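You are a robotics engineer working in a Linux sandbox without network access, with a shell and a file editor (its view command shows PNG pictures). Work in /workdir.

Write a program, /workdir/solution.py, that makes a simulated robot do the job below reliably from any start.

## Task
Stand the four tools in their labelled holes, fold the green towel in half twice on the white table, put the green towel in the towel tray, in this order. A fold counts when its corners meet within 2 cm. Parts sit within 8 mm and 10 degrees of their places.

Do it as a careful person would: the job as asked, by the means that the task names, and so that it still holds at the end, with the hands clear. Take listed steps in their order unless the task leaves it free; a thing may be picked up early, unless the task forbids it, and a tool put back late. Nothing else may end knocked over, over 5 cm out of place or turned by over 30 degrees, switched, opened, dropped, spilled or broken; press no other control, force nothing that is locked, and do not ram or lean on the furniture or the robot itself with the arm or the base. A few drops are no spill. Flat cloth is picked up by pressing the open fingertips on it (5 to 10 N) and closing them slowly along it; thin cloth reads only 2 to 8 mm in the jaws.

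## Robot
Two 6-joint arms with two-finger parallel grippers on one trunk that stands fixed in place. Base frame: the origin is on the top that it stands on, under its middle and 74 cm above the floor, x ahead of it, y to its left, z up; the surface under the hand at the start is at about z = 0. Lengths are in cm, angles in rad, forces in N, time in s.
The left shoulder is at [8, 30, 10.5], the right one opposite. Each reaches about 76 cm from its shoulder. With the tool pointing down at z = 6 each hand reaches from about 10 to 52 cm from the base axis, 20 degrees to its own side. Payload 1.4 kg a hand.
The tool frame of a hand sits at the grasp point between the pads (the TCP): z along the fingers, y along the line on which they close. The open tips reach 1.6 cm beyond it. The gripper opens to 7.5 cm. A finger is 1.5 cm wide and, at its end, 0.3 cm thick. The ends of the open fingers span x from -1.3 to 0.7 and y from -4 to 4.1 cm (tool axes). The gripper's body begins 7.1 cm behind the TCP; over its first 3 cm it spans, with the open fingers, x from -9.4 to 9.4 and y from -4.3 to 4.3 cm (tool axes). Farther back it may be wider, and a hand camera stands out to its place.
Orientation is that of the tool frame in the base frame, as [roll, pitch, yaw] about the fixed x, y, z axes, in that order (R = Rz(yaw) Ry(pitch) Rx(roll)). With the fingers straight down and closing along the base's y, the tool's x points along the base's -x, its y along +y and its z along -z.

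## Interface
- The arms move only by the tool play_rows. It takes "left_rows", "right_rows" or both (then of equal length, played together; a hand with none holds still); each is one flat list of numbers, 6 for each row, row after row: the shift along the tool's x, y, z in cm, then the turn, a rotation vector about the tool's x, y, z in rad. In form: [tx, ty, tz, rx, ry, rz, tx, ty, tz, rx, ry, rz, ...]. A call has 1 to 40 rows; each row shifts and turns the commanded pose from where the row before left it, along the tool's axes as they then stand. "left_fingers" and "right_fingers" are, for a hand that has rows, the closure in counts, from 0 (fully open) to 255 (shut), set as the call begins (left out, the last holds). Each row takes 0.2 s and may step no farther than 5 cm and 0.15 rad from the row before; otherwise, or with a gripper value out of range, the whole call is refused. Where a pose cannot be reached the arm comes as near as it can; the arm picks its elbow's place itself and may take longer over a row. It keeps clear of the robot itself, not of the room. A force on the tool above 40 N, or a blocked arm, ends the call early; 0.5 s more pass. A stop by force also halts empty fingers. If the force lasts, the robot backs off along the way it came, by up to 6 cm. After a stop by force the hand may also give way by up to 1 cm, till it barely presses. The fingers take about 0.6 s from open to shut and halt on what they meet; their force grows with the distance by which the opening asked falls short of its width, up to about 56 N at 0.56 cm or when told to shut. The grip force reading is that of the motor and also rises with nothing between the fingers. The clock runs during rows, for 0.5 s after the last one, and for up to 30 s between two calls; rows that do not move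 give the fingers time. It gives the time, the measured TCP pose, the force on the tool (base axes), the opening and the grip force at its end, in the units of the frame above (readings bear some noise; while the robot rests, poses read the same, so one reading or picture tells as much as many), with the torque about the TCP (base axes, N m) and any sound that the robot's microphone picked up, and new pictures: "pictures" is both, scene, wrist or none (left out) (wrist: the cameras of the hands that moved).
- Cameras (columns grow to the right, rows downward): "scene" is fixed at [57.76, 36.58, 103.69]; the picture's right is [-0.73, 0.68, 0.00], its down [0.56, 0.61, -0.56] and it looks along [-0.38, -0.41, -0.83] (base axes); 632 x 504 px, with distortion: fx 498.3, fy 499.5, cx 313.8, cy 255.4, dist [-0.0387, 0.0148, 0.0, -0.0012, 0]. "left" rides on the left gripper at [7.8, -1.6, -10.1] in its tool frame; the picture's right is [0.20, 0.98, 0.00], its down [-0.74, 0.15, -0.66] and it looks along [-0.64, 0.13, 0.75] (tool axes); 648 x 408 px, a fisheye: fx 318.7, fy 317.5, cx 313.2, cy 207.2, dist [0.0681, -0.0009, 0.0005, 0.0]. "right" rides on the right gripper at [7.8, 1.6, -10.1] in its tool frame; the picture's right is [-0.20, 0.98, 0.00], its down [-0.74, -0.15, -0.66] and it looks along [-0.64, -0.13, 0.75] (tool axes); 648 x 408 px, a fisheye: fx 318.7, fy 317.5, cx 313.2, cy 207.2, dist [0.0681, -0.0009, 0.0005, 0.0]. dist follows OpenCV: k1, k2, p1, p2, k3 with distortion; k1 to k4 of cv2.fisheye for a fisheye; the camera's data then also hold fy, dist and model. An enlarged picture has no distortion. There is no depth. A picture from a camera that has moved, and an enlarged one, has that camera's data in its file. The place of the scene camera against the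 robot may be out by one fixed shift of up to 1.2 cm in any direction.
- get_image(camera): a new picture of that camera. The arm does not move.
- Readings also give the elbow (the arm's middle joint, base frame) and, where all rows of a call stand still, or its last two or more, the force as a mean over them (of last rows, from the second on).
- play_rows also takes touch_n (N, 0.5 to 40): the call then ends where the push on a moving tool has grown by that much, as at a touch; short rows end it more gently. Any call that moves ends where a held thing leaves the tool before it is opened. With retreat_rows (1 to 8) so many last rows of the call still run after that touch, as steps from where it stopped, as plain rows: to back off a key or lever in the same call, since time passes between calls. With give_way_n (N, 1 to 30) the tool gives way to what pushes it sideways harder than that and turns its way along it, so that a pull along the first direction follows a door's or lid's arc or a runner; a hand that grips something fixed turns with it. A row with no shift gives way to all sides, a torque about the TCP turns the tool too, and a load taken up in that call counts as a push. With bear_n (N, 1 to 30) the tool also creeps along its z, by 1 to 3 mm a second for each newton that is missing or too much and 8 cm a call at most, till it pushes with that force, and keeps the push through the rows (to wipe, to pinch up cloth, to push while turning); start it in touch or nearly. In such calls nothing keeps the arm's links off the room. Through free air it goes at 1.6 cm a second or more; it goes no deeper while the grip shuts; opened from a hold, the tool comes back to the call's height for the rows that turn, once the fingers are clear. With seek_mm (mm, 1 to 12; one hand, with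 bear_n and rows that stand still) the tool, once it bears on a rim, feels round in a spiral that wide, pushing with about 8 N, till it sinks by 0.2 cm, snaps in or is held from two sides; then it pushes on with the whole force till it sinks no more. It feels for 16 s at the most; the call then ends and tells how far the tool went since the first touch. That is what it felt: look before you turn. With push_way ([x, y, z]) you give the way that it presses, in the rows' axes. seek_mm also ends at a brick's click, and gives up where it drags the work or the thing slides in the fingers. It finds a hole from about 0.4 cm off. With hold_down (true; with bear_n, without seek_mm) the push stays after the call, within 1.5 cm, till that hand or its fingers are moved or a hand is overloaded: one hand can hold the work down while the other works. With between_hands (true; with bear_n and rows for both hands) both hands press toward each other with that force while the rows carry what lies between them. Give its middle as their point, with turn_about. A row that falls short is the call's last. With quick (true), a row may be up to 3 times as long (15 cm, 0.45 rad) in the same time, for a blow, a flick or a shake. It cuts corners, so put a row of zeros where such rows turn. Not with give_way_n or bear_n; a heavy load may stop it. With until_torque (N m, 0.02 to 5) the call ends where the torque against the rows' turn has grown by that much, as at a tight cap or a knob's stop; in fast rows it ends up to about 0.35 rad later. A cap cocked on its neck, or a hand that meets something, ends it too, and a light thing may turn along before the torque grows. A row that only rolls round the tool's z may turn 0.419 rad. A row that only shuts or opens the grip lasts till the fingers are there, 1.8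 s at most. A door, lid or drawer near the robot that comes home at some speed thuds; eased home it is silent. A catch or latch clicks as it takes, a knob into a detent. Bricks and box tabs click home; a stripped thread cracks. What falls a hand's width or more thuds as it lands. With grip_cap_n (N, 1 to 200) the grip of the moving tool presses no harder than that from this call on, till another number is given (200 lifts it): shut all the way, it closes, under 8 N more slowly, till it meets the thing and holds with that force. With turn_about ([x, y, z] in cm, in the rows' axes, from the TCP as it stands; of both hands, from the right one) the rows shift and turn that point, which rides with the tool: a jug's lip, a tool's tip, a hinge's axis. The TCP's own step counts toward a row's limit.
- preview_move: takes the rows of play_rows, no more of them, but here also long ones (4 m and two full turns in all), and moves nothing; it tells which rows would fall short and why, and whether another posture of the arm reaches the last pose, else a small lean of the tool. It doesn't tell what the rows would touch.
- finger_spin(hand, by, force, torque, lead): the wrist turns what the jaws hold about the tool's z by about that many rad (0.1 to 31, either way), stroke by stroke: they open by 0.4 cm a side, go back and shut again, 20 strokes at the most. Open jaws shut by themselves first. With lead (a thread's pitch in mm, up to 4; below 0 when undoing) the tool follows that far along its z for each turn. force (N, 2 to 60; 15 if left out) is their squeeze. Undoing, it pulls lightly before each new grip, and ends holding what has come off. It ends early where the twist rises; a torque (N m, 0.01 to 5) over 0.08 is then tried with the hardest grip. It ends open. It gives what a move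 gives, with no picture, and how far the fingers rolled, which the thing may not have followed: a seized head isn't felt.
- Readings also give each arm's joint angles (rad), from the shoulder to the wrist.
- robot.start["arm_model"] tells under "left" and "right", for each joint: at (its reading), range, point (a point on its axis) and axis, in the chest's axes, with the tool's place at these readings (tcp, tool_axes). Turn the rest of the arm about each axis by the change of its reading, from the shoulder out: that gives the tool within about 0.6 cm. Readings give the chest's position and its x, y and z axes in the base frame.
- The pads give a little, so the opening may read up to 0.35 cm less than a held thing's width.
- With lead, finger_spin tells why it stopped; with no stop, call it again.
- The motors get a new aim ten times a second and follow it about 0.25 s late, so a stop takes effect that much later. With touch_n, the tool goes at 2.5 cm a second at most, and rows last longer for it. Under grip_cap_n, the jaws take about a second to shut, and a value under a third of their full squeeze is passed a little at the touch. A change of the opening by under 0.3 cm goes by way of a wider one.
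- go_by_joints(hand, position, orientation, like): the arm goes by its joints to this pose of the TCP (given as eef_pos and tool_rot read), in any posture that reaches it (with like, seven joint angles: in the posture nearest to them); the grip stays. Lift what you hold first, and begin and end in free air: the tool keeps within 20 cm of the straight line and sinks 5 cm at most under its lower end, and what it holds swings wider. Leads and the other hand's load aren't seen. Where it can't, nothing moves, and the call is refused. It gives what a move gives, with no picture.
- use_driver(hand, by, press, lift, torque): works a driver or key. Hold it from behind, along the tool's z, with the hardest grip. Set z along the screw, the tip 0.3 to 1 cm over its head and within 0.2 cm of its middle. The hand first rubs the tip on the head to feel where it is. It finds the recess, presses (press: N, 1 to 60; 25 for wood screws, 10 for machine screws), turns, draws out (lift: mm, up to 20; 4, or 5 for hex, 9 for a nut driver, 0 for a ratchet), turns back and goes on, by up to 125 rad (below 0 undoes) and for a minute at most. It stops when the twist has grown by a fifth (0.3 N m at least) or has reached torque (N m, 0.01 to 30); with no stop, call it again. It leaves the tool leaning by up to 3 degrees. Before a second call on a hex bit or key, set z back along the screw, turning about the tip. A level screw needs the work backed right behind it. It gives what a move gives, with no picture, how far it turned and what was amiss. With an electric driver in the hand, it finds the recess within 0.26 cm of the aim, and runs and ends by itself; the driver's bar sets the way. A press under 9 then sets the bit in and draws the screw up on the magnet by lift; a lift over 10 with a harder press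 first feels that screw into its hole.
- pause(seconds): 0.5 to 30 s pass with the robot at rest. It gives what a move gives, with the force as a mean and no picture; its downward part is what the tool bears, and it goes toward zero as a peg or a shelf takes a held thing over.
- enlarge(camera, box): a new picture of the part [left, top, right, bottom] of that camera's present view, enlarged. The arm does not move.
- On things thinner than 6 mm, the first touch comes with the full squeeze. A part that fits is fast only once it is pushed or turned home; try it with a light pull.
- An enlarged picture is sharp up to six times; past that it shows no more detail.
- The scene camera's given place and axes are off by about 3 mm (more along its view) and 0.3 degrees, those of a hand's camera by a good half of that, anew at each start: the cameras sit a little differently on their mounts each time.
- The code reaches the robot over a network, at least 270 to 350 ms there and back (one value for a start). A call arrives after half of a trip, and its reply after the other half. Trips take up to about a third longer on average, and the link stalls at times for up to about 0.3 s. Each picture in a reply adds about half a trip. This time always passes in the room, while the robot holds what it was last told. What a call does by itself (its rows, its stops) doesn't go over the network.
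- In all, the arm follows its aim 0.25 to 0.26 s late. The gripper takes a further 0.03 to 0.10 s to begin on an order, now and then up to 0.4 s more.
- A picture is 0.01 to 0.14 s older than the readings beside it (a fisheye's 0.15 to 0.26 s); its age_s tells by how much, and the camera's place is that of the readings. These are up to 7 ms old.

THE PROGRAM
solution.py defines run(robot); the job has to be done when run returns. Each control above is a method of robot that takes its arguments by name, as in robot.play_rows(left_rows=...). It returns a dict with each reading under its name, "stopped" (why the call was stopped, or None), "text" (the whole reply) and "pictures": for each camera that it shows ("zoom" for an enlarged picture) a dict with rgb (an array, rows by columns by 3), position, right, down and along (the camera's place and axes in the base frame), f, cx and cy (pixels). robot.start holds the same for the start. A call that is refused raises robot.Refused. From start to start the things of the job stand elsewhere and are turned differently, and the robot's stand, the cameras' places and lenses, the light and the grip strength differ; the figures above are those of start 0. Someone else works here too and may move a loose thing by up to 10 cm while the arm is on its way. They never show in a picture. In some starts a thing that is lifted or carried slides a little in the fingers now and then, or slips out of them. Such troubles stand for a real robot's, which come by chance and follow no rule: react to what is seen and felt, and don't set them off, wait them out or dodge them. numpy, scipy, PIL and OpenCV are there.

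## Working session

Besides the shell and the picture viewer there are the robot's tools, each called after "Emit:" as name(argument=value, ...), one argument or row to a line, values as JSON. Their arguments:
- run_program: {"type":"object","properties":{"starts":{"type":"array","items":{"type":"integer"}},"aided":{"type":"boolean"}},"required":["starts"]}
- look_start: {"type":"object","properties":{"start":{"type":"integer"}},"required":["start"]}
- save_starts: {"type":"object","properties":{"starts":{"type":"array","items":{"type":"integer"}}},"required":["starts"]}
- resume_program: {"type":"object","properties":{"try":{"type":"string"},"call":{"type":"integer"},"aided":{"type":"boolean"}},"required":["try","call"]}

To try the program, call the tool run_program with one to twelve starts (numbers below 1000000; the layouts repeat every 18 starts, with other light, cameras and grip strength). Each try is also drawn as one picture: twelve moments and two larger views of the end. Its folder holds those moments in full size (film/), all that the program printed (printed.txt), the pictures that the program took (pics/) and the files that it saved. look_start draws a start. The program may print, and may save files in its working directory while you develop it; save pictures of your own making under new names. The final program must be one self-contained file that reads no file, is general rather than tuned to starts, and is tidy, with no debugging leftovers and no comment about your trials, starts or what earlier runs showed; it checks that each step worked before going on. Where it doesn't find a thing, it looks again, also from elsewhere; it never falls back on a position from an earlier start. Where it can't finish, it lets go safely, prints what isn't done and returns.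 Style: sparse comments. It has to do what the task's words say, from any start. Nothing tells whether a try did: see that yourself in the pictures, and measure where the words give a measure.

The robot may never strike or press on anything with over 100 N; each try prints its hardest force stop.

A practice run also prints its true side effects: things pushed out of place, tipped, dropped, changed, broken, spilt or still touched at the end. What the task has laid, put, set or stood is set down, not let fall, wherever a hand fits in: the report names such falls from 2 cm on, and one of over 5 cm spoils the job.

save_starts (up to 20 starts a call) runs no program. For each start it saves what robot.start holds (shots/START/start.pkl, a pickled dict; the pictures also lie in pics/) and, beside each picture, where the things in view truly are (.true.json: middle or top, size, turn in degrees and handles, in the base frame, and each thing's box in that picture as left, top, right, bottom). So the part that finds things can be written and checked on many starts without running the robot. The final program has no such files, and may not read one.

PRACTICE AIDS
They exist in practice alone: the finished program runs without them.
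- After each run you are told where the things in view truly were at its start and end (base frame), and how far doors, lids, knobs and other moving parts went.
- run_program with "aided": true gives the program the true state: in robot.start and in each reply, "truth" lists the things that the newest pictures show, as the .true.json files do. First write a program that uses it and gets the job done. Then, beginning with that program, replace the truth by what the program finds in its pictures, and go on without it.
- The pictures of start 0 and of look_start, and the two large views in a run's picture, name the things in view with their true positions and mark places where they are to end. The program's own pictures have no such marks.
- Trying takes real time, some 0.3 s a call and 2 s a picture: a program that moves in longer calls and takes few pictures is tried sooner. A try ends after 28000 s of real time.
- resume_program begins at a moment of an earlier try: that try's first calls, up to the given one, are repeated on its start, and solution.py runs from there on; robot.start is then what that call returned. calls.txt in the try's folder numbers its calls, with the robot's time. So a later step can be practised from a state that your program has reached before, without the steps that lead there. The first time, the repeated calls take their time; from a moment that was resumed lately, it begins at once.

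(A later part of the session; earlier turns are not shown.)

Emit:
run_program(
  starts=[60,61,62,63,64,65,66,67,68,69,70,71],
  aided=true,
)

```text
start 60: the program ran to its end; ended at 883 s after 391 calls; force stops 0; side effects: none; picture: runs/067_start60/film.png
truly, at the start (base frame, cm): plate cleaner bottle middle [28.0, -38.0, 5.8], turned 69.0 degrees; bed glue tube middle [23.9, -26.7, 4.6], turned 115.0 degrees; nozzle needle tube middle [29.0, -44.7, 3.7], turned 59.0 degrees; nozzle brush middle [36.1, -51.3, 1.0], turned -88.0 degrees; green towel middle [26.6, -9.2, 1.6], its own corners [[21.3, -13.7, 0.1], [30.3, -19.5, 1.0], [28.5, 3.7, 0.1], [23.9, 1.1, 0.1]], 24% lying open; white table top [15.5, -14.0, 0.0], turned -90.0 degrees; tray top [32.5, 20.6, 0.4], turned 94.0 degrees; towel tray middle [32.5, 20.6, 1.3], turned 94.0 degrees; red motor plug middle [35.3, 43.8, 0.6], turned -180.0 degrees; blue motor plug middle [40.0, 48.8, 0.6], turned -180.0 degrees; green motor plug middle [25.9, 44.8, 0.6], turned -180.0 degrees; yellow motor plug middle [30.6, 49.8, 0.6], turned -180.0 degrees
truly, at the end (base frame, cm): plate cleaner bottle middle [15.5, -53.2, 6.2], turned 18.0 degrees; bed glue tube middle [15.6, -48.4, 5.0], turned 43.0 degrees; nozzle needle tube middle [15.4, -43.8, 4.1], turned 29.0 degrees; nozzle brush middle [15.5, -39.2, 6.9], turned -17.0 degrees; green towel middle [27.8, -20.5, 0.5], its own corners [[40.3, -4.0, 0.1], [14.1, -1.5, 0.1], [39.1, -29.3, 0.1], [27.1, -34.1, 2.3]], 58% lying open; white table top [15.5, -14.0, 0.0], turned -90.0 degrees; tray top [32.5, 20.6, 0.4], turned 94.0 degrees; towel tray middle [32.5, 20.6, 1.3], turned 94.0 degrees; green motor plug middle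 [25.9, 44.8, 0.6], turned -180.0 degrees; red motor plug middle [35.3, 43.8, 0.6], turned -180.0 degrees; yellow motor plug middle [30.6, 49.8, 0.6], turned -180.0 degrees; blue motor plug middle [40.0, 48.8, 0.6], turned -180.0 degrees; wiring chart middle [-3.4, 66.0, 13.3], turned 90.0 degrees
max 37.4 37.4

start 61: the program ran to its end; ended at 1114 s after 493 calls; force stops 0; side effects: none; picture: runs/067_start61/film.png
truly, at the start (base frame, cm): plate cleaner bottle middle [37.5, -31.1, 5.8], turned 72.0 degrees; bed glue tube middle [24.8, -28.8, 4.6], turned 71.0 degrees; nozzle needle tube middle [24.6, -46.6, 3.7], turned 96.0 degrees; nozzle brush middle [40.6, -48.8, 1.0], turned -93.0 degrees; green towel middle [26.6, -9.2, 1.6], its own corners [[21.3, -13.7, 0.1], [30.3, -19.5, 1.0], [28.5, 3.7, 0.1], [23.9, 1.1, 0.1]], 24% lying open; white table top [15.5, -14.0, 0.0], turned -90.0 degrees; tray top [27.2, 21.5, 0.4], turned 97.0 degrees; towel tray middle [27.2, 21.5, 1.3], turned 97.0 degrees; red motor plug middle [35.3, 43.8, 0.6], turned -180.0 degrees; blue motor plug middle [40.0, 48.8, 0.6], turned -180.0 degrees; green motor plug middle [25.9, 44.8, 0.6], turned -180.0 degrees; yellow motor plug middle [30.6, 49.8, 0.6], turned -180.0 degrees
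truly, at the end (base frame, cm): plate cleaner bottle middle [15.5, -53.3, 6.2], turned 1.0 degrees; bed glue tube middle [15.4, -48.4, 5.0], turned 1.0 degrees; nozzle needle tube middle [15.4, -43.8, 4.1], turned 66.0 degrees; nozzle brush middle [15.6, -39.2, 6.9], turned -19.0 degrees; green towel middle [40.7, -20.5, 0.4], its own corners [[50.7, 1.4, 0.1], [42.6, -6.2, 1.2], [26.2, -38.9, 0.1], [51.8, -37.8, -1.0]], 61% lying open; white table top [15.5, -14.0, 0.0], turned -90.0 degrees; tray top [27.2, 21.5, 0.4], turned 97.0 degrees; towel tray middle [27.2, 21.5, 1.3], turned 97.0 degrees; green motor plug middle [25.9, 44.8, 0.6], turned -180.0 degrees; red motor plug middle [35.3, 43.8, 0.6], turned -180.0 degrees; yellow motor plug middle [30.6, 49.8, 0.6], turned -180.0 degrees; blue motor plug middle [40.0, 48.8, 0.6], turned -180.0 degrees; wiring chart middle [-3.4, 66.0, 13.3], turned 90.0 degrees
max 47.2 47.2

start 62: the program ran to its end; ended at 967 s after 413 calls; force stops 0; side effects: none; picture: runs/067_start62/film.png
truly, at the start (base frame, cm): plate cleaner bottle middle [37.6, -27.2, 5.8], turned 119.0 degrees; bed glue tube middle [26.5, -30.3, 4.6], turned 78.0 degrees; nozzle needle tube middle [42.7, -36.2, 3.7], turned 59.0 degrees; nozzle brush middle [25.7, -58.2, 1.0], turned -77.0 degrees; green towel middle [26.6, -9.2, 1.6], its own corners [[21.3, -13.7, 0.1], [30.3, -19.5, 1.0], [28.5, 3.7, 0.1], [23.9, 1.1, 0.1]], 24% lying open; white table top [15.5, -14.0, 0.0], turned -90.0 degrees; tray top [33.0, 21.9, 0.4], turned 94.0 degrees; towel tray middle [33.0, 21.9, 1.3], turned 94.0 degrees; red motor plug middle [35.3, 43.8, 0.6], turned -180.0 degrees; blue motor plug middle [40.0, 48.8, 0.6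], turned -180.0 degrees; green motor plug middle [25.9, 44.8, 0.6], turned -180.0 degrees; yellow motor plug middle [30.6, 49.8, 0.6], turned -180.0 degrees
truly, at the end (base frame, cm): plate cleaner bottle middle [15.6, -53.3, 6.2], turned 50.0 degrees; bed glue tube middle [15.5, -48.3, 5.0], turned 16.0 degrees; nozzle needle tube middle [15.5, -43.8, 4.1], turned -1.0 degrees; nozzle brush middle [15.5, -39.4, 6.9], turned -19.0 degrees; green towel middle [30.2, -19.4, 0.6], its own corners [[37.8, -8.2, 0.1], [15.8, 0.2, 0.6], [45.5, -22.8, 0.1], [29.3, -43.2, 1.5]], 56% lying open; white table top [15.5, -14.0, 0.0], turned -90.0 degrees; tray top [33.0, 21.9, 0.4], turned 94.0 degrees; towel tray middle [33.0, 21.9, 1.3], turned 94.0 degrees; green motor plug middle [25.9, 44.8, 0.6], turned -180.0 degrees; wiring chart middle [-3.4, 66.0, 13.3], turned 90.0 degrees
max 45.5 45.5

start 63: the program ran to its end; ended at 515 s after 227 calls; force stops 0; side effects: none; picture: runs/067_start63/film.png
truly, at the start (base frame, cm): plate cleaner bottle middle [34.2, -31.4, 5.8], turned 68.0 degrees; bed glue tube middle [41.4, -32.8, 4.6], turned 80.0 degrees; nozzle needle tube middle [33.7, -38.6, 3.7], turned 81.0 degrees; nozzle brush middle [38.2, -50.8, 1.0], turned -93.0 degrees; green towel middle [26.6, -9.2, 1.6], its own corners [[21.3, -13.7, 0.1], [30.3, -19.5, 1.0], [28.5, 3.7, 0.1], [23.9, 1.1, 0.1]], 24% lying open; white table top [15.5, -14.0, 0.0], turned -90.0 degrees; tray top [33.7, 18.7, 0.4], turned 80.0 degrees; towel tray middle [33.7, 18.7, 1.3], turned 80.0 degrees; red motor plug middle [35.3, 43.8, 0.6], turned -180.0 degrees; blue motor plug middle [40.0, 48.8, 0.6], turned -180.0 degrees; green motor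 plug middle [25.9, 44.8, 0.6], turned -180.0 degrees; yellow motor plug middle [30.6, 49.8, 0.6], turned -180.0 degrees
truly, at the end (base frame, cm): plate cleaner bottle middle [15.4, -53.4, 6.2], turned -3.0 degrees; bed glue tube middle [15.4, -48.5, 5.0], turned 19.0 degrees; nozzle needle tube middle [15.5, -43.8, 4.1], turned 41.0 degrees; nozzle brush middle [15.1, -39.5, 6.9], turned -21.0 degrees; green towel middle [40.7, -32.3, 1.3], its own corners [[32.6, -21.7, 0.1], [43.2, -35.0, 0.1], [43.3, -25.3, 1.6], [50.7, -36.1, 0.1]], 22% lying open; white table top [15.5, -14.0, 0.0], turned -90.0 degrees; tray top [33.7, 18.7, 0.4], turned 80.0 degrees; green motor plug middle [25.9, 44.8, 0.6], turned -180.0 degrees; red motor plug middle [35.3, 43.8, 0.6], turned -180.0 degrees; towel tray middle [33.7, 18.7, 1.3], turned 80.0 degrees; yellow motor plug middle [30.6, 49.8, 0.6], turned -180.0 degrees; wiring chart middle [-3.4, 66.0, 13.3], turned 90.0 degrees
max 23.1 23.1

start 64: the program ran to its end; ended at 1174 s after 524 calls; force stops 0; side effects: none; picture: runs/067_start64/film.png
truly, at the start (base frame, cm): plate cleaner bottle middle [37.9, -27.9, 5.8], turned 121.0 degrees; bed glue tube middle [37.0, -39.8, 4.6], turned 82.0 degrees; nozzle needle tube middle [33.6, -35.2, 3.7], turned 78.0 degrees; nozzle brush middle [28.9, -53.0, 1.0], turned -109.0 degrees; green towel middle [26.6, -9.2, 1.6], its own corners [[21.3, -13.7, 0.1], [30.3, -19.5, 1.0], [28.5, 3.7, 0.1], [23.9, 1.1, 0.1]], 24% lying open; white table top [15.5, -14.0, 0.0], turned -90.0 degrees; tray top [31.5, 18.1, 0.4], turned 83.0 degrees; towel tray middle [31.5, 18.1, 1.3], turned 83.0 degrees; red motor plug middle [35.3, 43.8, 0.6],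 turned -180.0 degrees; blue motor plug middle [40.0, 48.8, 0.6], turned -180.0 degrees; green motor plug middle [25.9, 44.8, 0.6], turned -180.0 degrees; yellow motor plug middle [30.6, 49.8, 0.6], turned -180.0 degrees
truly, at the end (base frame, cm): plate cleaner bottle middle [15.5, -53.3, 6.2], turned 51.0 degrees; bed glue tube middle [15.4, -48.4, 5.0], turned 32.0 degrees; nozzle needle tube middle [15.5, -43.9, 4.1], turned 28.0 degrees; nozzle brush middle [15.2, -39.6, 6.9], turned -21.0 degrees; green towel middle [29.8, -20.5, 0.3], its own corners [[16.0, 1.3, 0.2], [39.0, -11.1, 0.2], [29.2, -46.0, 0.6], [40.3, -26.2, 0.1]], 58% lying open; white table top [15.5, -14.0, 0.0], turned -90.0 degrees; tray top [31.5, 18.1, 0.4], turned 83.0 degrees; towel tray middle [31.5, 18.1, 1.3], turned 83.0 degrees; wiring chart middle [-3.4, 66.0, 13.3], turned 90.0 degrees
max 49.1 49.1

start 65: the program ran to its end; ended at 474 s after 210 calls; force stops 0; side effects: none; picture: runs/067_start65/film.png
truly, at the start (base frame, cm): plate cleaner bottle middle [26.9, -33.2, 5.8], turned 92.0 degrees; bed glue tube middle [44.4, -32.7, 4.6], turned 79.0 degrees; nozzle needle tube middle [27.9, -41.3, 3.7], turned 116.0 degrees; nozzle brush middle [40.1, -43.4, 1.0], turned -89.0 degrees; green towel middle [26.6, -9.2, 1.6], its own corners [[21.3, -13.7, 0.1], [30.3, -19.5, 1.0], [28.5, 3.7, 0.1], [23.9, 1.1, 0.1]], 24% lying open; tray top [27.2, 22.0, 0.4], turned 96.0 degrees; towel tray middle [27.2, 22.0, 1.3], turned 96.0 degrees; red motor plug middle [35.3, 43.8, 0.6], turned -180.0 degrees; blue motor plug middle [40.0, 48.8, 0.6], turned -180.0 degrees; green motor plug middle [25.9, 44.8, 0.6], turned -180.0 degrees; yellow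 motor plug middle [30.6, 49.8, 0.6], turned -180.0 degrees
truly, at the end (base frame, cm): plate cleaner bottle middle [15.6, -53.3, 6.2], turned 31.0 degrees; bed glue tube middle [15.5, -48.4, 5.0], turned 18.0 degrees; nozzle needle tube middle [15.5, -43.8, 4.1], turned 77.0 degrees; nozzle brush middle [15.9, -39.1, 6.9], turned -19.0 degrees; green towel middle [33.4, -23.5, 2.1], its own corners [[29.1, -21.6, 0.1], [34.2, -29.7, 0.1], [26.4, -18.8, 2.0], [29.6, -24.3, 1.3]], 20% lying open; white table top [15.5, -14.0, 0.0], turned -90.0 degrees; tray top [27.2, 22.0, 0.4], turned 96.0 degrees; towel tray middle [27.2, 22.0, 1.3], turned 96.0 degrees; green motor plug middle [25.9, 44.8, 0.6], turned -180.0 degrees; red motor plug middle [35.3, 43.8, 0.6], turned -180.0 degrees; yellow motor plug middle [30.6, 49.8, 0.6], turned -180.0 degrees; blue motor plug middle [40.0, 48.8, 0.6], turned -180.0 degrees; wiring chart middle [-3.4, 66.0, 13.3], turned 90.0 degrees
max 13.4 13.5

start 66: the program ran to its end; ended at 683 s after 303 calls; force stops 0; side effects: none; picture: runs/067_start66/film.png
truly, at the start (base frame, cm): plate cleaner bottle middle [34.2, -33.8, 5.8], turned 108.0 degrees; bed glue tube middle [27.8, -39.8, 4.6], turned 67.0 degrees; nozzle needle tube middle [25.1, -47.4, 3.7], turned 95.0 degrees; nozzle brush middle [38.8, -44.0, 1.0], turned -125.0 degrees; green towel middle [26.6, -9.2, 1.6], its own corners [[21.3, -13.7, 0.1], [30.3, -19.5, 1.0], [28.5, 3.7, 0.1], [23.9, 1.1, 0.1]], 24% lying open; white table top [15.5, -14.0, 0.0], turned -90.0 degrees; tray top [29.1, 18.9, 0.4], turned 104.0 degrees; red motor plug middle [35.3, 43.8, 0.6], turned -180.0 degrees; towel tray middle [29.1, 18.9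, 1.3], turned 104.0 degrees; blue motor plug middle [40.0, 48.8, 0.6], turned -180.0 degrees; green motor plug middle [25.9, 44.8, 0.6], turned -180.0 degrees; yellow motor plug middle [30.6, 49.8, 0.6], turned -180.0 degrees
truly, at the end (base frame, cm): plate cleaner bottle middle [15.6, -53.2, 6.2], turned 49.0 degrees; bed glue tube middle [15.4, -48.5, 5.0], turned 27.0 degrees; nozzle needle tube middle [15.5, -44.0, 4.1], turned 66.0 degrees; nozzle brush middle [15.6, -39.4, 6.9], turned -20.0 degrees; green towel middle [22.8, -22.2, 1.3], its own corners [[27.0, -33.2, 2.5], [29.5, -35.3, 0.3], [18.1, -3.5, 2.1], [17.8, -2.5, 3.1]], 26% lying open; white table top [15.5, -14.0, 0.0], turned -90.0 degrees; tray top [29.1, 18.9, 0.4], turned 104.0 degrees; towel tray middle [29.1, 18.9, 1.3], turned 104.0 degrees; green motor plug middle [25.9, 44.8, 0.6], turned -180.0 degrees; red motor plug middle [35.3, 43.8, 0.6], turned -180.0 degrees; wiring chart middle [-3.4, 66.0, 13.3], turned 90.0 degrees
max 34.8 34.9

start 67: the program ran to its end; ended at 682 s after 277 calls; force stops 0; side effects: none; picture: runs/067_start67/film.png
truly, at the start (base frame, cm): plate cleaner bottle middle [29.2, -26.0, 5.8], turned 83.0 degrees; bed glue tube middle [26.4, -33.5, 4.6], turned 101.0 degrees; nozzle needle tube middle [34.9, -39.1, 3.7], turned 97.0 degrees; nozzle brush middle [30.4, -54.0, 1.0], turned -112.0 degrees; green towel middle [26.6, -9.2, 1.6], its own corners [[21.3, -13.7, 0.1], [30.3, -19.5, 1.0], [28.5, 3.7, 0.1], [23.9, 1.1, 0.1]], 24% lying open; white table top [15.5, -14.0, 0.0], turned -90.0 degrees; tray top [27.1, 22.9, 0.4], turned 88.0 degrees; towel tray middle [27.1, 22.9, 1.3], turned 88.0 degrees; red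 motor plug middle [35.3, 43.8, 0.6], turned -180.0 degrees; blue motor plug middle [40.0, 48.8, 0.6], turned -180.0 degrees; green motor plug middle [25.9, 44.8, 0.6], turned -180.0 degrees; yellow motor plug middle [30.6, 49.8, 0.6], turned -180.0 degrees
truly, at the end (base frame, cm): plate cleaner bottle middle [15.4, -53.2, 6.2], turned 3.0 degrees; bed glue tube middle [15.5, -48.4, 5.0], turned 48.0 degrees; nozzle needle tube middle [15.4, -43.8, 4.1], turned 47.0 degrees; nozzle brush middle [16.0, -39.3, 6.9], turned -20.0 degrees; green towel middle [28.4, -21.7, 0.8], its own corners [[16.0, -0.1, 0.1], [34.4, -13.2, 1.1], [27.3, -45.0, 0.7], [46.4, -25.4, 0.1]], 49% lying open; white table top [15.5, -14.0, 0.0], turned -90.0 degrees; tray top [27.1, 22.9, 0.4], turned 88.0 degrees; towel tray middle [27.1, 22.9, 1.3], turned 88.0 degrees; green motor plug middle [25.9, 44.8, 0.6], turned -180.0 degrees; wiring chart middle [-5.1, 64.7, 13.3], turned 86.0 degrees
max 46.3 46.3

start 68: the program ran to its end; ended at 1078 s after 458 calls; force stops 0; side effects: none; picture: runs/067_start68/film.png
truly, at the start (base frame, cm): plate cleaner bottle middle [37.1, -25.9, 5.8], turned 52.0 degrees; bed glue tube middle [30.2, -39.2, 4.6], turned 114.0 degrees; nozzle needle tube middle [27.2, -45.1, 3.7], turned 86.0 degrees; nozzle brush middle [29.5, -51.6, 1.0], turned -87.0 degrees; green towel middle [26.6, -9.2, 1.6], its own corners [[21.3, -13.7, 0.1], [30.3, -19.5, 1.0], [28.5, 3.7, 0.1], [23.9, 1.1, 0.1]], 24% lying open; white table top [15.5, -14.0, 0.0], turned -90.0 degrees; tray top [32.7, 19.7, 0.4], turned 108.0 degrees; towel tray middle [32.7, 19.7, 1.3], turned 108.0 degrees; red motor plug middle [35.3, 43.8,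 0.6], turned -180.0 degrees; blue motor plug middle [40.0, 48.8, 0.6], turned -180.0 degrees; green motor plug middle [25.9, 44.8, 0.6], turned -180.0 degrees; yellow motor plug middle [30.6, 49.8, 0.6], turned -180.0 degrees
truly, at the end (base frame, cm): plate cleaner bottle middle [15.5, -53.3, 6.2], turned -28.0 degrees; bed glue tube middle [15.4, -48.4, 5.0], turned 75.0 degrees; nozzle needle tube middle [15.6, -43.9, 4.1], turned 56.0 degrees; nozzle brush middle [15.5, -39.4, 6.9], turned -18.0 degrees; green towel middle [42.3, -19.0, 0.3], its own corners [[41.0, -39.1, 0.1], [52.8, -38.0, -0.8], [51.7, 1.4, -0.8], [42.7, -1.7, 0.6]], 60% lying open; white table top [15.5, -14.0, 0.0], turned -90.0 degrees; tray top [32.7, 19.7, 0.4], turned 108.0 degrees; towel tray middle [32.7, 19.7, 1.3], turned 108.0 degrees; green motor plug middle [25.9, 44.8, 0.6], turned -180.0 degrees; red motor plug middle [35.3, 43.8, 0.6], turned -180.0 degrees; yellow motor plug middle [30.6, 49.8, 0.6], turned -180.0 degrees; blue motor plug middle [40.0, 48.8, 0.6], turned -180.0 degrees; wiring chart middle [-3.4, 66.0, 13.3], turned 90.0 degrees
max 41.9 41.9

start 69: the program ran to its end; ended at 790 s after 356 calls; force stops 0; side effects: none; picture: runs/067_start69/film.png
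truly, at the start (base frame, cm): plate cleaner bottle middle [30.1, -37.8, 5.8], turned 99.0 degrees; bed glue tube middle [24.4, -31.7, 4.6], turned 51.0 degrees; nozzle needle tube middle [38.0, -35.3, 3.7], turned 113.0 degrees; nozzle brush middle [28.0, -54.8, 1.0], turned -81.0 degrees; green towel middle [26.6, -9.2, 1.6], its own corners [[21.3, -13.7, 0.1], [30.3, -19.5, 1.0], [28.5, 3.7, 0.1], [23.9, 1.1, 0.1]], 24% lying open; white table top [15.5, -14.0, 0.0], turned -90.0 degrees; tray top [26.6, 19.6, 0.4], turned 85.0 degrees; red motor plug middle [35.3, 43.8, 0.6], turned -180.0 degrees; towel tray middle [26.6, 19.6, 1.3], turned 85.0 degrees; blue motor plug middle [40.0, 48.8, 0.6], turned -180.0 degrees; green motor plug middle [25.9, 44.8, 0.6], turned -180.0 degrees; yellow motor plug middle [30.6, 49.8, 0.6], turned -180.0 degrees
truly, at the end (base frame, cm): plate cleaner bottle middle [15.6, -53.3, 6.2], turned 49.0 degrees; bed glue tube middle [15.5, -48.5, 5.0], turned -18.0 degrees; nozzle needle tube middle [15.5, -43.9, 4.1], turned 53.0 degrees; nozzle brush middle [15.5, -39.4, 6.9], turned -19.0 degrees; green towel middle [26.6, -21.8, 0.5], its own corners [[35.2, -33.1, 0.7], [29.8, -43.1, 0.1], [40.3, -6.0, 1.0], [16.0, -1.0, 0.9]], 62% lying open; white table top [15.5, -14.0, 0.0], turned -90.0 degrees; tray top [26.6, 19.6, 0.4], turned 85.0 degrees; towel tray middle [26.6, 19.6, 1.3], turned 85.0 degrees; green motor plug middle [25.9, 44.8, 0.6], turned -180.0 degrees; red motor plug middle [35.3, 43.8, 0.6], turned -180.0 degrees; yellow motor plug middle [30.6, 49.8, 0.6], turned -180.0 degrees; blue motor plug middle [40.0, 48.8, 0.6], turned -180.0 degrees; wiring chart middle [-3.4, 66.0, 13.3], turned 90.0 degrees
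max 44.3 44.3

start 70: the program ran to its end; ended at 1176 s after 529 calls; force stops 0; side effects: none; picture: runs/067_start70/film.png
truly, at the start (base frame, cm): plate cleaner bottle middle [28.7, -34.9, 5.8], turned 79.0 degrees; bed glue tube middle [26.1, -42.3, 4.6], turned 74.0 degrees; nozzle needle tube middle [37.1, -47.4, 3.7], turned 96.0 degrees; nozzle brush middle [41.9, -40.6, 1.0], turned -101.0 degrees; green towel middle [26.6, -9.2, 1.6], its own corners [[21.3, -13.7, 0.1], [30.3, -19.5, 1.0], [28.5, 3.7, 0.1], [23.9, 1.1, 0.1]], 24% lying open; white table top [15.5, -14.0, 0.0], turned -90.0 degrees; tray top [33.5, 18.3, 0.4], turned 79.0 degrees; towel tray middle [33.5, 18.3, 1.3], turned 79.0 degrees; red motor plug middle [35.3, 43.8, 0.6], turned -180.0 degrees; blue motor plug middle [40.0, 48.8, 0.6], turned -180.0 degrees; green motor plug middle [25.9, 44.8, 0.6], turned -180.0 degrees; yellow motor plug middle [30.6, 49.8, 0.6], turned -180.0 degrees
truly, at the end (base frame, cm): plate cleaner bottle middle [15.5, -53.3, 6.2], turned 18.0 degrees; bed glue tube middle [15.4, -48.3, 5.0], turned 44.0 degrees; nozzle needle tube middle [15.5, -43.9, 4.1], turned 56.0 degrees; nozzle brush middle [15.5, -39.4, 6.9], turned -18.0 degrees; green towel middle [30.8, -19.7, 0.7], its own corners [[30.1, -35.8, 0.4], [26.4, -37.0, 0.1], [40.4, -5.4, 0.6], [33.6, 2.1, 0.6]], 41% lying open; white table top [15.5, -14.0, 0.0], turned -90.0 degrees; tray top [33.5, 18.3, 0.4], turned 79.0 degrees; green motor plug middle [25.9, 44.8, 0.6], turned -180.0 degrees; towel tray middle [33.5, 18.3, 1.3], turned 79.0 degrees; red motor plug middle [35.3, 43.8, 0.6], turned -180.0 degrees; wiring chart middle [-3.4, 66.0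, 13.3], turned 90.0 degrees
max 39.8 39.8

start 71: the program ran to its end; ended at 678 s after 316 calls; force stops 0; side effects: none; picture: runs/067_start71/film.png
truly, at the start (base frame, cm): plate cleaner bottle middle [31.2, -25.8, 5.8], turned 72.0 degrees; bed glue tube middle [25.0, -35.5, 4.6], turned 62.0 degrees; nozzle needle tube middle [30.0, -38.6, 3.7], turned 63.0 degrees; nozzle brush middle [27.7, -53.5, 1.0], turned -52.0 degrees; green towel middle [26.6, -9.2, 1.6], its own corners [[21.3, -13.7, 0.1], [30.3, -19.5, 1.0], [28.5, 3.7, 0.1], [23.9, 1.1, 0.1]], 24% lying open; white table top [15.5, -14.0, 0.0], turned -90.0 degrees; tray top [27.1, 19.1, 0.4], turned 98.0 degrees; red motor plug middle [35.3, 43.8, 0.6], turned -180.0 degrees; towel tray middle [27.1, 19.1, 1.3], turned 98.0 degrees; blue motor plug middle [40.0, 48.8, 0.6], turned -180.0 degrees; green motor plug middle [25.9, 44.8, 0.6], turned -180.0 degrees; yellow motor plug middle [30.6, 49.8, 0.6], turned -180.0 degrees
truly, at the end (base frame, cm): plate cleaner bottle middle [15.6, -53.3, 6.2], turned -8.0 degrees; bed glue tube middle [15.5, -48.3, 5.0], turned 12.0 degrees; nozzle needle tube middle [15.5, -43.8, 4.1], turned 12.0 degrees; nozzle brush middle [15.6, -39.3, 6.9], turned -20.0 degrees; green towel middle [32.1, -7.2, 0.3], its own corners [[52.0, -12.6, -0.3], [51.3, -12.5, 0.1], [15.0, -15.5, 2.0], [14.6, -16.6, 0.1]], 50% lying open; white table top [15.5, -14.0, 0.0], turned -90.0 degrees; tray top [27.1, 19.1, 0.4], turned 98.0 degrees; towel tray middle [27.1, 19.1, 1.3], turned 98.0 degrees; wiring chart middle [-3.4, 66.0, 13.3], turned 90.0 degrees
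max 37.6 37.6
```

```bash
cd /workdir; cat dev/sm.py; python3 dev/sm.py 67 | cut -c1-1100
```

```text
# compact story of the towel part of each start of a run
import sys,glob,re
for d in sorted(glob.glob('/workdir/runs/%03d_*'%int(sys.argv[1]))):
    if len(sys.argv)>2 and d.split('start')[1] not in sys.argv[2:]: continue
    out=[]; on=False
    for l in open(d+'/notes.txt'):
        m=re.match(r'\[(\d+) \d+s\] (.*)',l); n,t=(m[1],m[2]) if m else ('',l.strip())
        if 'TOOLS DONE' in t or t.startswith('=='): on=True
        if t.startswith('Trying') or t.startswith('Giving'): out.append('<'+t[14:60]+'>')
        if not on: continue
        if t.startswith('=='):
            if out and out[-1].startswith('@'+n+' '): out.pop()
            out.append('@%s %s'%(n,t.split()[1].replace('lay_by_','').upper()))
        elif t.startswith('gripped'): out.append('g'+re.match(r'gripped \[(.*?)\]',t)[1].replace('0.','.').replace(' ',''))
        elif t.startswith('hangs'):
            z=[round(c[2]) for c in eval(t[t.index('['):])] if '[' in t else ''; out.append('h%d:%.0f%s'%(int(n),float(t.split()[1]),str(z).replace(' ','')))
        elif t.startswith('caught'): out.append('c%s:%s'%(n,t.split()[1]))
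        elif t.startswith('span'): out.append('span%s:%.1f'%(n,float(t.split()[1])))
        elif t.startswith('END'): out.append(t[t.index('max'):] if 'max' in t else t)
        elif t.startswith('Not done'): out.append('NOTDONE')
    print(d.split('start')[1]+':',' '.join(out)[:1500])
60: @89 UNRAVEL g.16 c116:0.00 c129:0.16 span134:45.7 @142 SMOOTH g.18,.15 @177 FOLD_ONCE g.18,.19 @251 FOLD_TWICE <no clear way for the right hand> @271 UNRAVEL g.18 c305:0.16 span312:45.1 @320 SMOOTH g.22,.45 @350 UNRAVEL g.24 c377:0.21 span383:45.2 @391 UNRAVEL max 37.4 37.4 real time 1540 cpu 38
61: @85 UNRAVEL g.15 c113:0.16 span118:45.6 @126 SMOOTH g.22,.2 @160 FOLD_ONCE g.16,.18 @236 FOLD_TWICE <no clear way for the right hand> @258 UNRAVEL g.25 c290:0.21 span300:44.5 @308 UNRAVEL g.26 c340:0.34 span349:40.5 @357 FOLD_ONCE <the towel did not come to lie at the table's e> @424 FOLD_ONCE <the towel did not come to lie at the table's e> @493 FOLD_ONCE max 47.2 47.2 real time 1924 cpu 54
62: @102 UNRAVEL g.18 c130:0.16 span135:45.6 @143 SMOOTH g.28,.24 @173 FOLD_ONCE g.14,.2 @232 FOLD_ONCE g.24,.21 @325 UNRAVEL g.31 c354:0.07 span361:45.4 <the towel is out of reach> @373 UNRAVEL g.22 c400:0.18 span405:45.4 @413 UNRAVEL max 45.5 45.5 real time 1578 cpu 40
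63: @86 UNRAVEL g.15 c112:0.00 <no clear way for the left hand> @122 UNRAVEL g.24 c152:0.20 span159:45.1 @167 UNRAVEL g.24 c191:0.01 c203:3.25 c215:0.14 <the left hand does not hold the towel> @227 UNRAVEL max 23.1 23.1 real time 988 cpu 22
64: @96 UNRAVEL g.23 c121:0.16 span127:45.6 @135 SMOOTH g.28,.2 @165 FOLD_ONCE <the towel did not come to lie at the table's e> @231 FOLD_ONCE <the towel did not come to lie at the table's e> @301 FOLD_ONCE <the towel did not come to lie at the table's e> @371 SMOOTH g.22,.4 @432 UNRAVEL g.38 c464:0.20 span475:44.7 @483 UNRAVEL g.3 c511:0.19 span516:45.4 @524 FOLD_ONCE max 49.1 49.1 real time 1900 cpu 57
65: @105 UNRAVEL g.15 c134:0.00 <no clear way for the left hand> @144 UNRAVEL g.29 <out of the left hand's reach> @172 UNRAVEL g.2 <out of the left hand's reach> @210 UNRAVEL max 13.4 13.5 real time 929 cpu 22
66: @88 UNRAVEL g.19 c113:0.19 span118:45.7 @126 UNRAVEL g.21 c152:0.20 span157:45.3 @165 SMOOTH g.25,.25 @201 SMOOTH g.51,.81 <the right hand does not hold the towel> @229 SMOOTH g.61,.21 @261 UNRAVEL g.35 c288:0.29 span295:42.0 @303 UNRAVEL max 34.8 34.9 real time 1257 cpu 28
67: <stopped in row 9 (right hand): the held thing > @110 UNRAVEL g.19 c135:0.16 span140:45.5 @148 SMOOTH g.35,.25 @175 UNRAVEL g.3 c204:0.23 span214:44.8 g.02 <the left hand does not hold the towel> @237 UNRAVEL g.28 c264:0.19 span269:45.3 @277 UNRAVEL max 46.3 46.3 real time 1327 cpu 27
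68: @97 UNRAVEL g.17 c122:0.63 span128:45.1 @136 SMOOTH g.24,.23 @169 FOLD_ONCE g.17,.28 @228 SMOOTH <the towel is out of reach> @236 SMOOTH <the towel is out of reach> @244 SMOOTH <the towel is out of reach> @252 UNRAVEL g.21 c282:0.20 span291:43.5 g.21 @320 UNRAVEL g.18 c344:0.25 span349:45.7 @357 SMOOTH g.25,.17 @389 FOLD_ONCE <the towel did not come to lie at the table's e> @458 FOLD_ONCE max 41.9 41.9 real time 1913 cpu 49
69: @95 UNRAVEL g.18 c124:0.78 c136:0.18 span142:45.6 @150 SMOOTH g.28,.27 @184 FOLD_ONCE g.14,.17 @243 UNRAVEL g.31 c282:0.39 span291:38.9 @299 UNRAVEL g.21 c328:1.02 c340:0.29 span348:44.7 @356 UNRAVEL max 44.3 44.3 real time 1396 cpu 30
70: @87 UNRAVEL g.22 c115:0.16 span122:45.3 @130 SMOOTH g.24,.24 @162 FOLD_ONCE <the towel did not come to lie at the table's e> @231 FOLD_ONCE <the towel did not come to lie at the table's e> @300 FOLD_ONCE <the towel did not come to lie at the table's e> @366 FOLD_ONCE g.15,.18 @425 UNRAVEL g.29 c456:0.19 span467:44.9 g.28 @496 SMOOTH g.2,.16 @529 FOLD_ONCE max 39.8 39.8 real time 1854 cpu 57
71: @104 UNRAVEL g.18 c131:0.18 span136:45.7 @144 SMOOTH g.21,.24 @189 FOLD_ONCE g.17,.18 @249 FOLD_TWICE <no clear way for the right hand> @269 UNRAVEL g.0 <the right hand does not hold the towel> @295 UNRAVEL g.0 <the right hand does not hold the towel> @316 UNRAVEL max 37.6 37.6 real time 1081 cpu 32
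```

```bash
cd /workdir && wc -l src/*.py && cat src/80_towel.py src/90_run.py
```

```text
    54 src/00_head.py
    95 src/10_camera.py
    64 src/12_colour.py
   104 src/20_arm.py
    84 src/22_fit.py
   120 src/24_room.py
   148 src/30_rig.py
   146 src/40_things.py
   387 src/50_tools.py
    30 src/55_tray.py
   135 src/60_cloth.py
   274 src/70_hands.py
   119 src/75_clamps.py
   244 src/80_towel.py
    21 src/90_run.py
  2025 total
HOIST = vec(33, -26, 62)
HEM = 2.5


class TowelJob:
    """Each step looks whether the towel lies as the step before should have left it, and declines if it does not."""

    def __init__(self, rig):
        self.rig, self.left, self.right = rig, rig.left, rig.right
        self.hands = Hands(rig)
        self.clamps = Clamps(self.hands)
        self.steps = [self.unravel, self.smooth, self.fold_once, self.fold_twice, self.put_away, self.lies_in_tray]
        self.stage, self.tries = 0, [0] * len(self.steps)
        self.tray, self.known_corner = None, None

    def run(self, fixtures):
        self.hands.fixtures = fixtures
        self.look_for_tray(self.rig.scene)
        for _ in range(28):
            try:
                self.advance(self.survey())
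            except Failed as problem:
                print("Trying again:", problem)
                self.hands.let_go()
            if self.stage == len(self.steps):
                return

    def undone(self):
        return ["the towel is not folded twice"] * (self.stage < 4) + ["the folded towel is not in the tray"] * (self.stage < 6)

    def advance(self, shape):
        show(shape)  #DEV
        self.stage = max(self.stage, 2)
        while True:
            self.tries[self.stage] += 1
            dev_stage(self)  #DEV
            self.tries[self.stage + 1:] = [0] * len(self.tries[self.stage + 1:])
            if (self.stage == 0 or self.tries[self.stage] <= 4) and self.steps[self.stage](shape):
                break
            self.stage -= 1
        self.stage += 1

    def survey(self):
        """Finds the towel and the tray, with the free arms out of the way."""
        rig, hands, spots = self.rig, self.hands, WORK_AREA
        for attempt in range(3):
            for arm in rig.arms:
                if arm not in hands.holding:
                    rig.stand_aside(arm, spots, hands.around(arm), always=not attempt)
            view = rig.scene_view()
            self.look_for_tray(view)
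            shape = find_towel(view)
            if shape is None:
                spots = Map(TABLE_LOW + [35 * attempt, 0], TABLE_HIGH - [35 * (attempt == 0), 0], 7.0).points()
                continue
            spots = shape.rim[::12]
            if attempt or hands.holding or not view.hides(spots).any():
                return self.close_up(spots)
        raise Failed("the towel is not to be seen")

    def look_for_tray(self, view):
        self.tray = find_tray(view) or self.tray
        self.hands.obstacles = self.hands.fixtures + ([block(self.tray, TRAY)] if self.tray else [])

    def close_up(self, spots):
        shape = find_towel(self.rig.zoom(np.vstack([spots + 4 * quadrant for quadrant in QUADRANTS])))
        if shape is None:
            raise Failed("the towel is not to be seen")
        return shape

    def at_corner(self, arm, corner):
        """With the finger plates facing outward if that can be, as they would catch more cloth otherwise."""
        yaws = bearing(-corner.inward) + vec(0, 0.3, -0.3, 0.6, -0.6, np.pi, 2.8, -2.8, 2.5, -2.5)
        return self.hands.feasible(arm, corner.inset(2.0 + self.hands.misses), yaws, 4.5, corner.inset(1.5))

    def unravel(self, shape):
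        """Hung from anywhere, the towel's lowest point is a corner; hung from a corner, it is the opposite one."""
        hands, left, right = self.hands, self.left, self.right
        known = self.known_corner if hands.misses < 2 else None
        corners = sorted(shape.corners(3.0), key=lambda corner: corner.angle if known is None else norm(corner.pos - known))
        options = [(arm, corner) for arm in (right, left) for corner in corners if self.at_corner(arm, corner)]
        if not options:
            raise Failed("the towel is out of reach")
        arm, corner = options[(self.tries[0] - 1) // 2 % min(len(options), 3) if known is None else 0]
        hands.pinch(shape, {arm: self.at_corner(arm, corner)})
        self.known_corner = None
        if arm is left:
            hands.carry({left: [tip_of(left) + 40 * UP, vec(28, -12, 40), vec(28, -12, 6)]})
            hands.release([left])
            return True
        hands.carry({right: [tip_of(right) + 8 * UP, HOIST]}, {right: -1.3}, step=3.0, rest=3)
        tip, side = HOIST - (TOWEL_DIAGONAL - 3) * UP, 0.0
        for attempt in range(4):
            tip = hands.sight_tip(left, tip)
            side = np.copysign(0.5, -side) if attempt else np.clip((HOIST - tip) @ heading(0.32) / 7, -0.5, 0.5)
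            if hands.catch(left, tip, side - 1.25, 0.6 + 0.7 * attempt):
                self.lay_taut(norm(tip_of(right) - tip))
                return True
            hands.check_hold()
        raise Failed("the towel's lowest corner was not caught")

    def lay_taut(self, length):
        """Lays the towel down by its diagonal. One hand then changes over to a trailing corner, to get hold of a long edge."""
        hands, left, right = self.hands, self.left, self.right
        along, way, end = heading(-1.27), heading(np.pi + 0.2), vec(16, 1, 0)
        start, span = end - 25 * way + 27 * UP, min(length, TOWEL_DIAGONAL - 4)
        hands.carry({right: [at(start + (span - 10) * along, 44)]}, {right: bearing(along)}, step=3.0)
        hands.carry({left: [start], right: [start + span * along]}, dict.fromkeys(self.rig.arms, bearing(along)), rest=3)
        span = hands.tighten(TOWEL_DIAGONAL - 2)
        note("span", span, Cs())
        hands.lay({left: end, right: end + span * along}, way, [(25, 23), (16, 17), (3, 3.5), (0, 1.5)])
        shape = self.close_up(np.array([end + x * along - y * way for x in (0, span) for y in (0, 20)]))
        show(shape)  #DEV
        held = {arm: Corner(at(tip_of(arm), 0) - 1.5 * side * along, side * along, 0) for arm, side in ((left, 1), (right, -1))}
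        keepers = [left, right] if span > TOWEL_DIAGONAL - 9 else [left]
        edge = self.far_edge(shape, [Edge(shape, (held[arm], corner)) for arm in keepers for corner in shape.corners()])
        if edge and edge.right is held[right]:
            hands.release([left])
            self.pinch_and_smooth(shape, edge)
        else:
            self.known_corner = end
            hands.release(self.rig.arms)

    def along_edge(self, edge):
        """A pinch near each end of the edge that is not held yet, with the ridges along it; None for one out of reach."""
        pinches, shift = {}, 0.4 * self.hands.misses
        for arm, corner, side in ((self.left, edge.left, 1), (self.right, edge.right, -1)):
            square = corner in edge.square
            point = corner.pos + 1.9 * side * edge.along + (HEM + shift) * edge.inward if square else corner.inset(2.9 + 2 * shift)
            yaws = bearing(side * edge.along) + side * np.linspace(0, 0.6, 13)
            if corner.angle:
                pinches[arm] = self.hands.feasible(arm, point, yaws, (3.4 if square else 4.5) + shift, corner.inset(1.5))
        return pinches

    def draw_in(self, taut=False):
        """Lets the towel hang before the table and draws it in over the edge, which unrolls its lower hem."""
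        hands, left, right, along = self.hands, self.left, self.right, heading(-1.52)
        end, span = vec(24, -1, 0), min(norm(tip_of(right) - tip_of(left)) + 0.5, TOWEL_LONG)
        beyond = TABLE_HIGH[0] + 5 - end[0]
        start = end + beyond * AHEAD + (TOWEL_SHORT - 3) * UP
        hands.hang({left: start, right: start + span * along}, {arm: bearing(along * -np.sign(hands.yaws[arm])) for arm in (left, right)})
        if taut:
            span = hands.tighten(TOWEL_LONG - 2)
        hands.lay({left: end, right: end + span * along}, -AHEAD, [(beyond, 16), (beyond - 7, 13), (0, 11.5)])

    def lay_short(self):
        """Puts the held edge down on the towel, leaving the far edge bare."""
        self.hands.lay({arm: tip_of(arm) + 7.5 * AHEAD for arm in self.rig.arms}, AHEAD, [(4, 5), (0, 1.8)])
        self.hands.release(self.rig.arms)

    def pinch_and_smooth(self, shape, edge):
        self.hands.pinch(shape, self.along_edge(edge))
        self.draw_in(taut=True)
        self.lay_short()

    def smooth(self, shape):
        """Draws the towel over the table by its far edge, after which the other edge lies flat."""
        edge = shape.area > 0.46 * TOWEL_AREA and self.far_edge(shape, shape.edges())
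        if edge:
            self.pinch_and_smooth(shape, edge)
        return bool(edge)

    def far_edge(self, shape, edges):
        """The long edge on the far side that is best to grip. Of two flaps, the upper one shows its edge throughout."""
        edges = [edge for edge in edges if abs(edge.length - TOWEL_LONG) < 4.5 and edge.inward[0] < -0.5 and edge.follows_cloth
                 and (edge.left in edge.square and edge.free[:6].all() or edge.right in edge.square and edge.free[-6:].all())
                 and (edge.free.all() or shape.seam(edge) > 0.02)]
        note("flaps", [(e.left.pos[:2], e.right.pos[:2], len(e.square), e.free.all(), round(shape.seam(e), 4), round(unit(shape.view.pos - e.middle) @ e.inward, 2)) for e in edges])
        edges.sort(reverse=True, key=lambda edge: 2.0 * edge.clean + 1.0 * edge.free.all() + shape.seam(edge)
                   + 0.01 * unit(shape.view.pos - edge.middle) @ edge.inward)
        return next((edge for edge in edges if all(self.along_edge(edge).values())), None)

    def end_corners(self, shape, inside, way=AHEAD):
        return {arm: shape.end(inside, way, arm.side * np.cross(UP, way)) for arm in self.rig.arms}

    def take_end(self, shape, way, y, pads):
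        """Shoves the towel until its end that lies toward way stands out over the table's edge at y, and grips it there.

        The pads tell each hand where to press: how far behind that end, how far to its left, and at which yaw."""
        for _ in range(4):
            corners = self.end_corners(shape, shape.middle, way)
            left, right = corners[self.left].pos, corners[self.right].pos
            start, goal = at((left + right) / 2, wrap(bearing(left - right) - np.pi / 2)), vec(FRONT + OVERHANG, y, 0)
            note("end", left, right, Cs())
            if max(abs(left[0] - goal[0]), abs(right[0] - goal[0]), abs(start[1] - y) / 4) < 0.6:
                return self.clamps.grip(shape, corners)
            frames = [Pose(at(step, 0), turn(step[2] * UP)) for step in np.linspace(start, goal, int(abs(start[2]) / 0.13) + 2)]
            self.hands.shove(shape, {arm: Pinch(frames[0].to_world([-back, aside, 0]), start[2] + yaw, 7.4,
                                                shape.nearest_corner(frames[0].to_world([-back, aside, 0])), frames)
                                     for arm, (back, aside, yaw) in pads.items()})
            shape, way = self.survey(), AHEAD
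        raise Failed("the towel did not come to lie at the table's edge")

    def fold_held(self, length):
        """Lays the lower half of the held cloth down and brings the upper half forward onto that."""
        self.clamps.draw_in(length)
        inside = vec(FRONT - 8, self.clamps.middle()[1], 0)
        shape = self.close_up(inside + QUADRANTS * [8, self.clamps.span / 2 + 3, 0])
        show(shape)  #DEV
        corners = self.end_corners(shape, inside)
        note("lower", [corner.pos for corner in corners.values()])
        self.clamps.lay_on(corners)

    def fold_once(self, shape):
        edge = shape.area > 0.55 * TOWEL_AREA and self.far_edge(shape, shape.edges())
        if not (edge and edge.clean):
            return False
        self.take_end(shape, -edge.inward, -18.5, {self.left: (9, 11, -0.8), self.right: (9, -11, 0)})
        self.fold_held(TOWEL_SHORT)
        return True

    def fold_twice(self, shape):
        strip = Oblong(shape)
        note("strip?", strip.size, strip.fill, cdiff())
        if not (strip.fill > 0.88 and abs(strip.size[1] - TOWEL_LONG - 1) < 2 and abs(strip.size[0] - 15) < 2):
            return False
        self.take_end(shape, strip.leftward, -6, {self.left: (10, 0, -1.57), self.right: (31, 0, -0.92)})
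        self.fold_held(TOWEL_LONG)
        return True

    def put_away(self, shape):
        """Takes the folded towel by its open end, so that the corners stay together, and lays it into the tray."""
        clamps, pack = self.clamps, Oblong(shape)
        note("pack?", pack.size, pack.fill, *spread4())
        if not (pack.fill > 0.8 and abs(pack.size[0] - 20) < 3 and abs(pack.size[1] - 15.5) < 3):
            return False
        if self.tray is None:
            raise Failed("the tray is not to be seen")
        self.take_end(shape, pack.ahead, -6, {self.right: (9, 0, 0)})
        start, yaw = clamps.middle(), bearing(self.tray.rot[:, 0])
        profile = [([-2, -1.5, 22], 0.75), ([-6, -1.5, 19], 0.55), ([-4.5, -1.3, 15], 0.4), ([0, -1, 9], 0.45), ([9.4, 0, 2.0], 0.5)]
        clamps.carry((start, LOW_PITCH, 0), (start + [-7, 0, 22], 0.8, 0))
        dev_look(self.hands, [], "hanging")  #DEV
        clamps.carry((clamps.middle(), 0.8, 0), *[(self.tray.to_world(point), pitch, yaw) for point, pitch in profile])
        dev_look(self.hands, self.rig.arms, "in")  #DEV
        clamps.release()
        return True

    def lies_in_tray(self, shape):
        pack = Oblong(shape)
        note("tray?", abs(self.tray.to_local(shape.rim)).max(0), pack.size, pack.fill, *spread4())
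        return True



def get_ready(rig):
    rig.move({arm: [arm.eased(arm.pose.raised(height)) for height in (3, 6)] for arm in rig.arms})
    for arm in rig.arms:
        rig.stand_aside(arm, [arm.base + [x, y, 0] for x in (-3, 3) for y in (-9, -6, 6, 9)])
    rig.calibrate_scene()


def run(robot):
    rig = Rig(robot)
    tools, towel = ToolJob(rig), TowelJob(rig)
    try:
        get_ready(rig)
        tools.run()
        note("TOOLS DONE", tools.undone(), [truth_of(tool) for tool in TOOLS])
        if not tools.undone():
            towel.run(tools.obstacles())
    except (Failed, robot.Refused) as problem:
        print("Giving up:", problem)
    for remark in tools.undone() + towel.undone():
        print("Not done:", remark)
```

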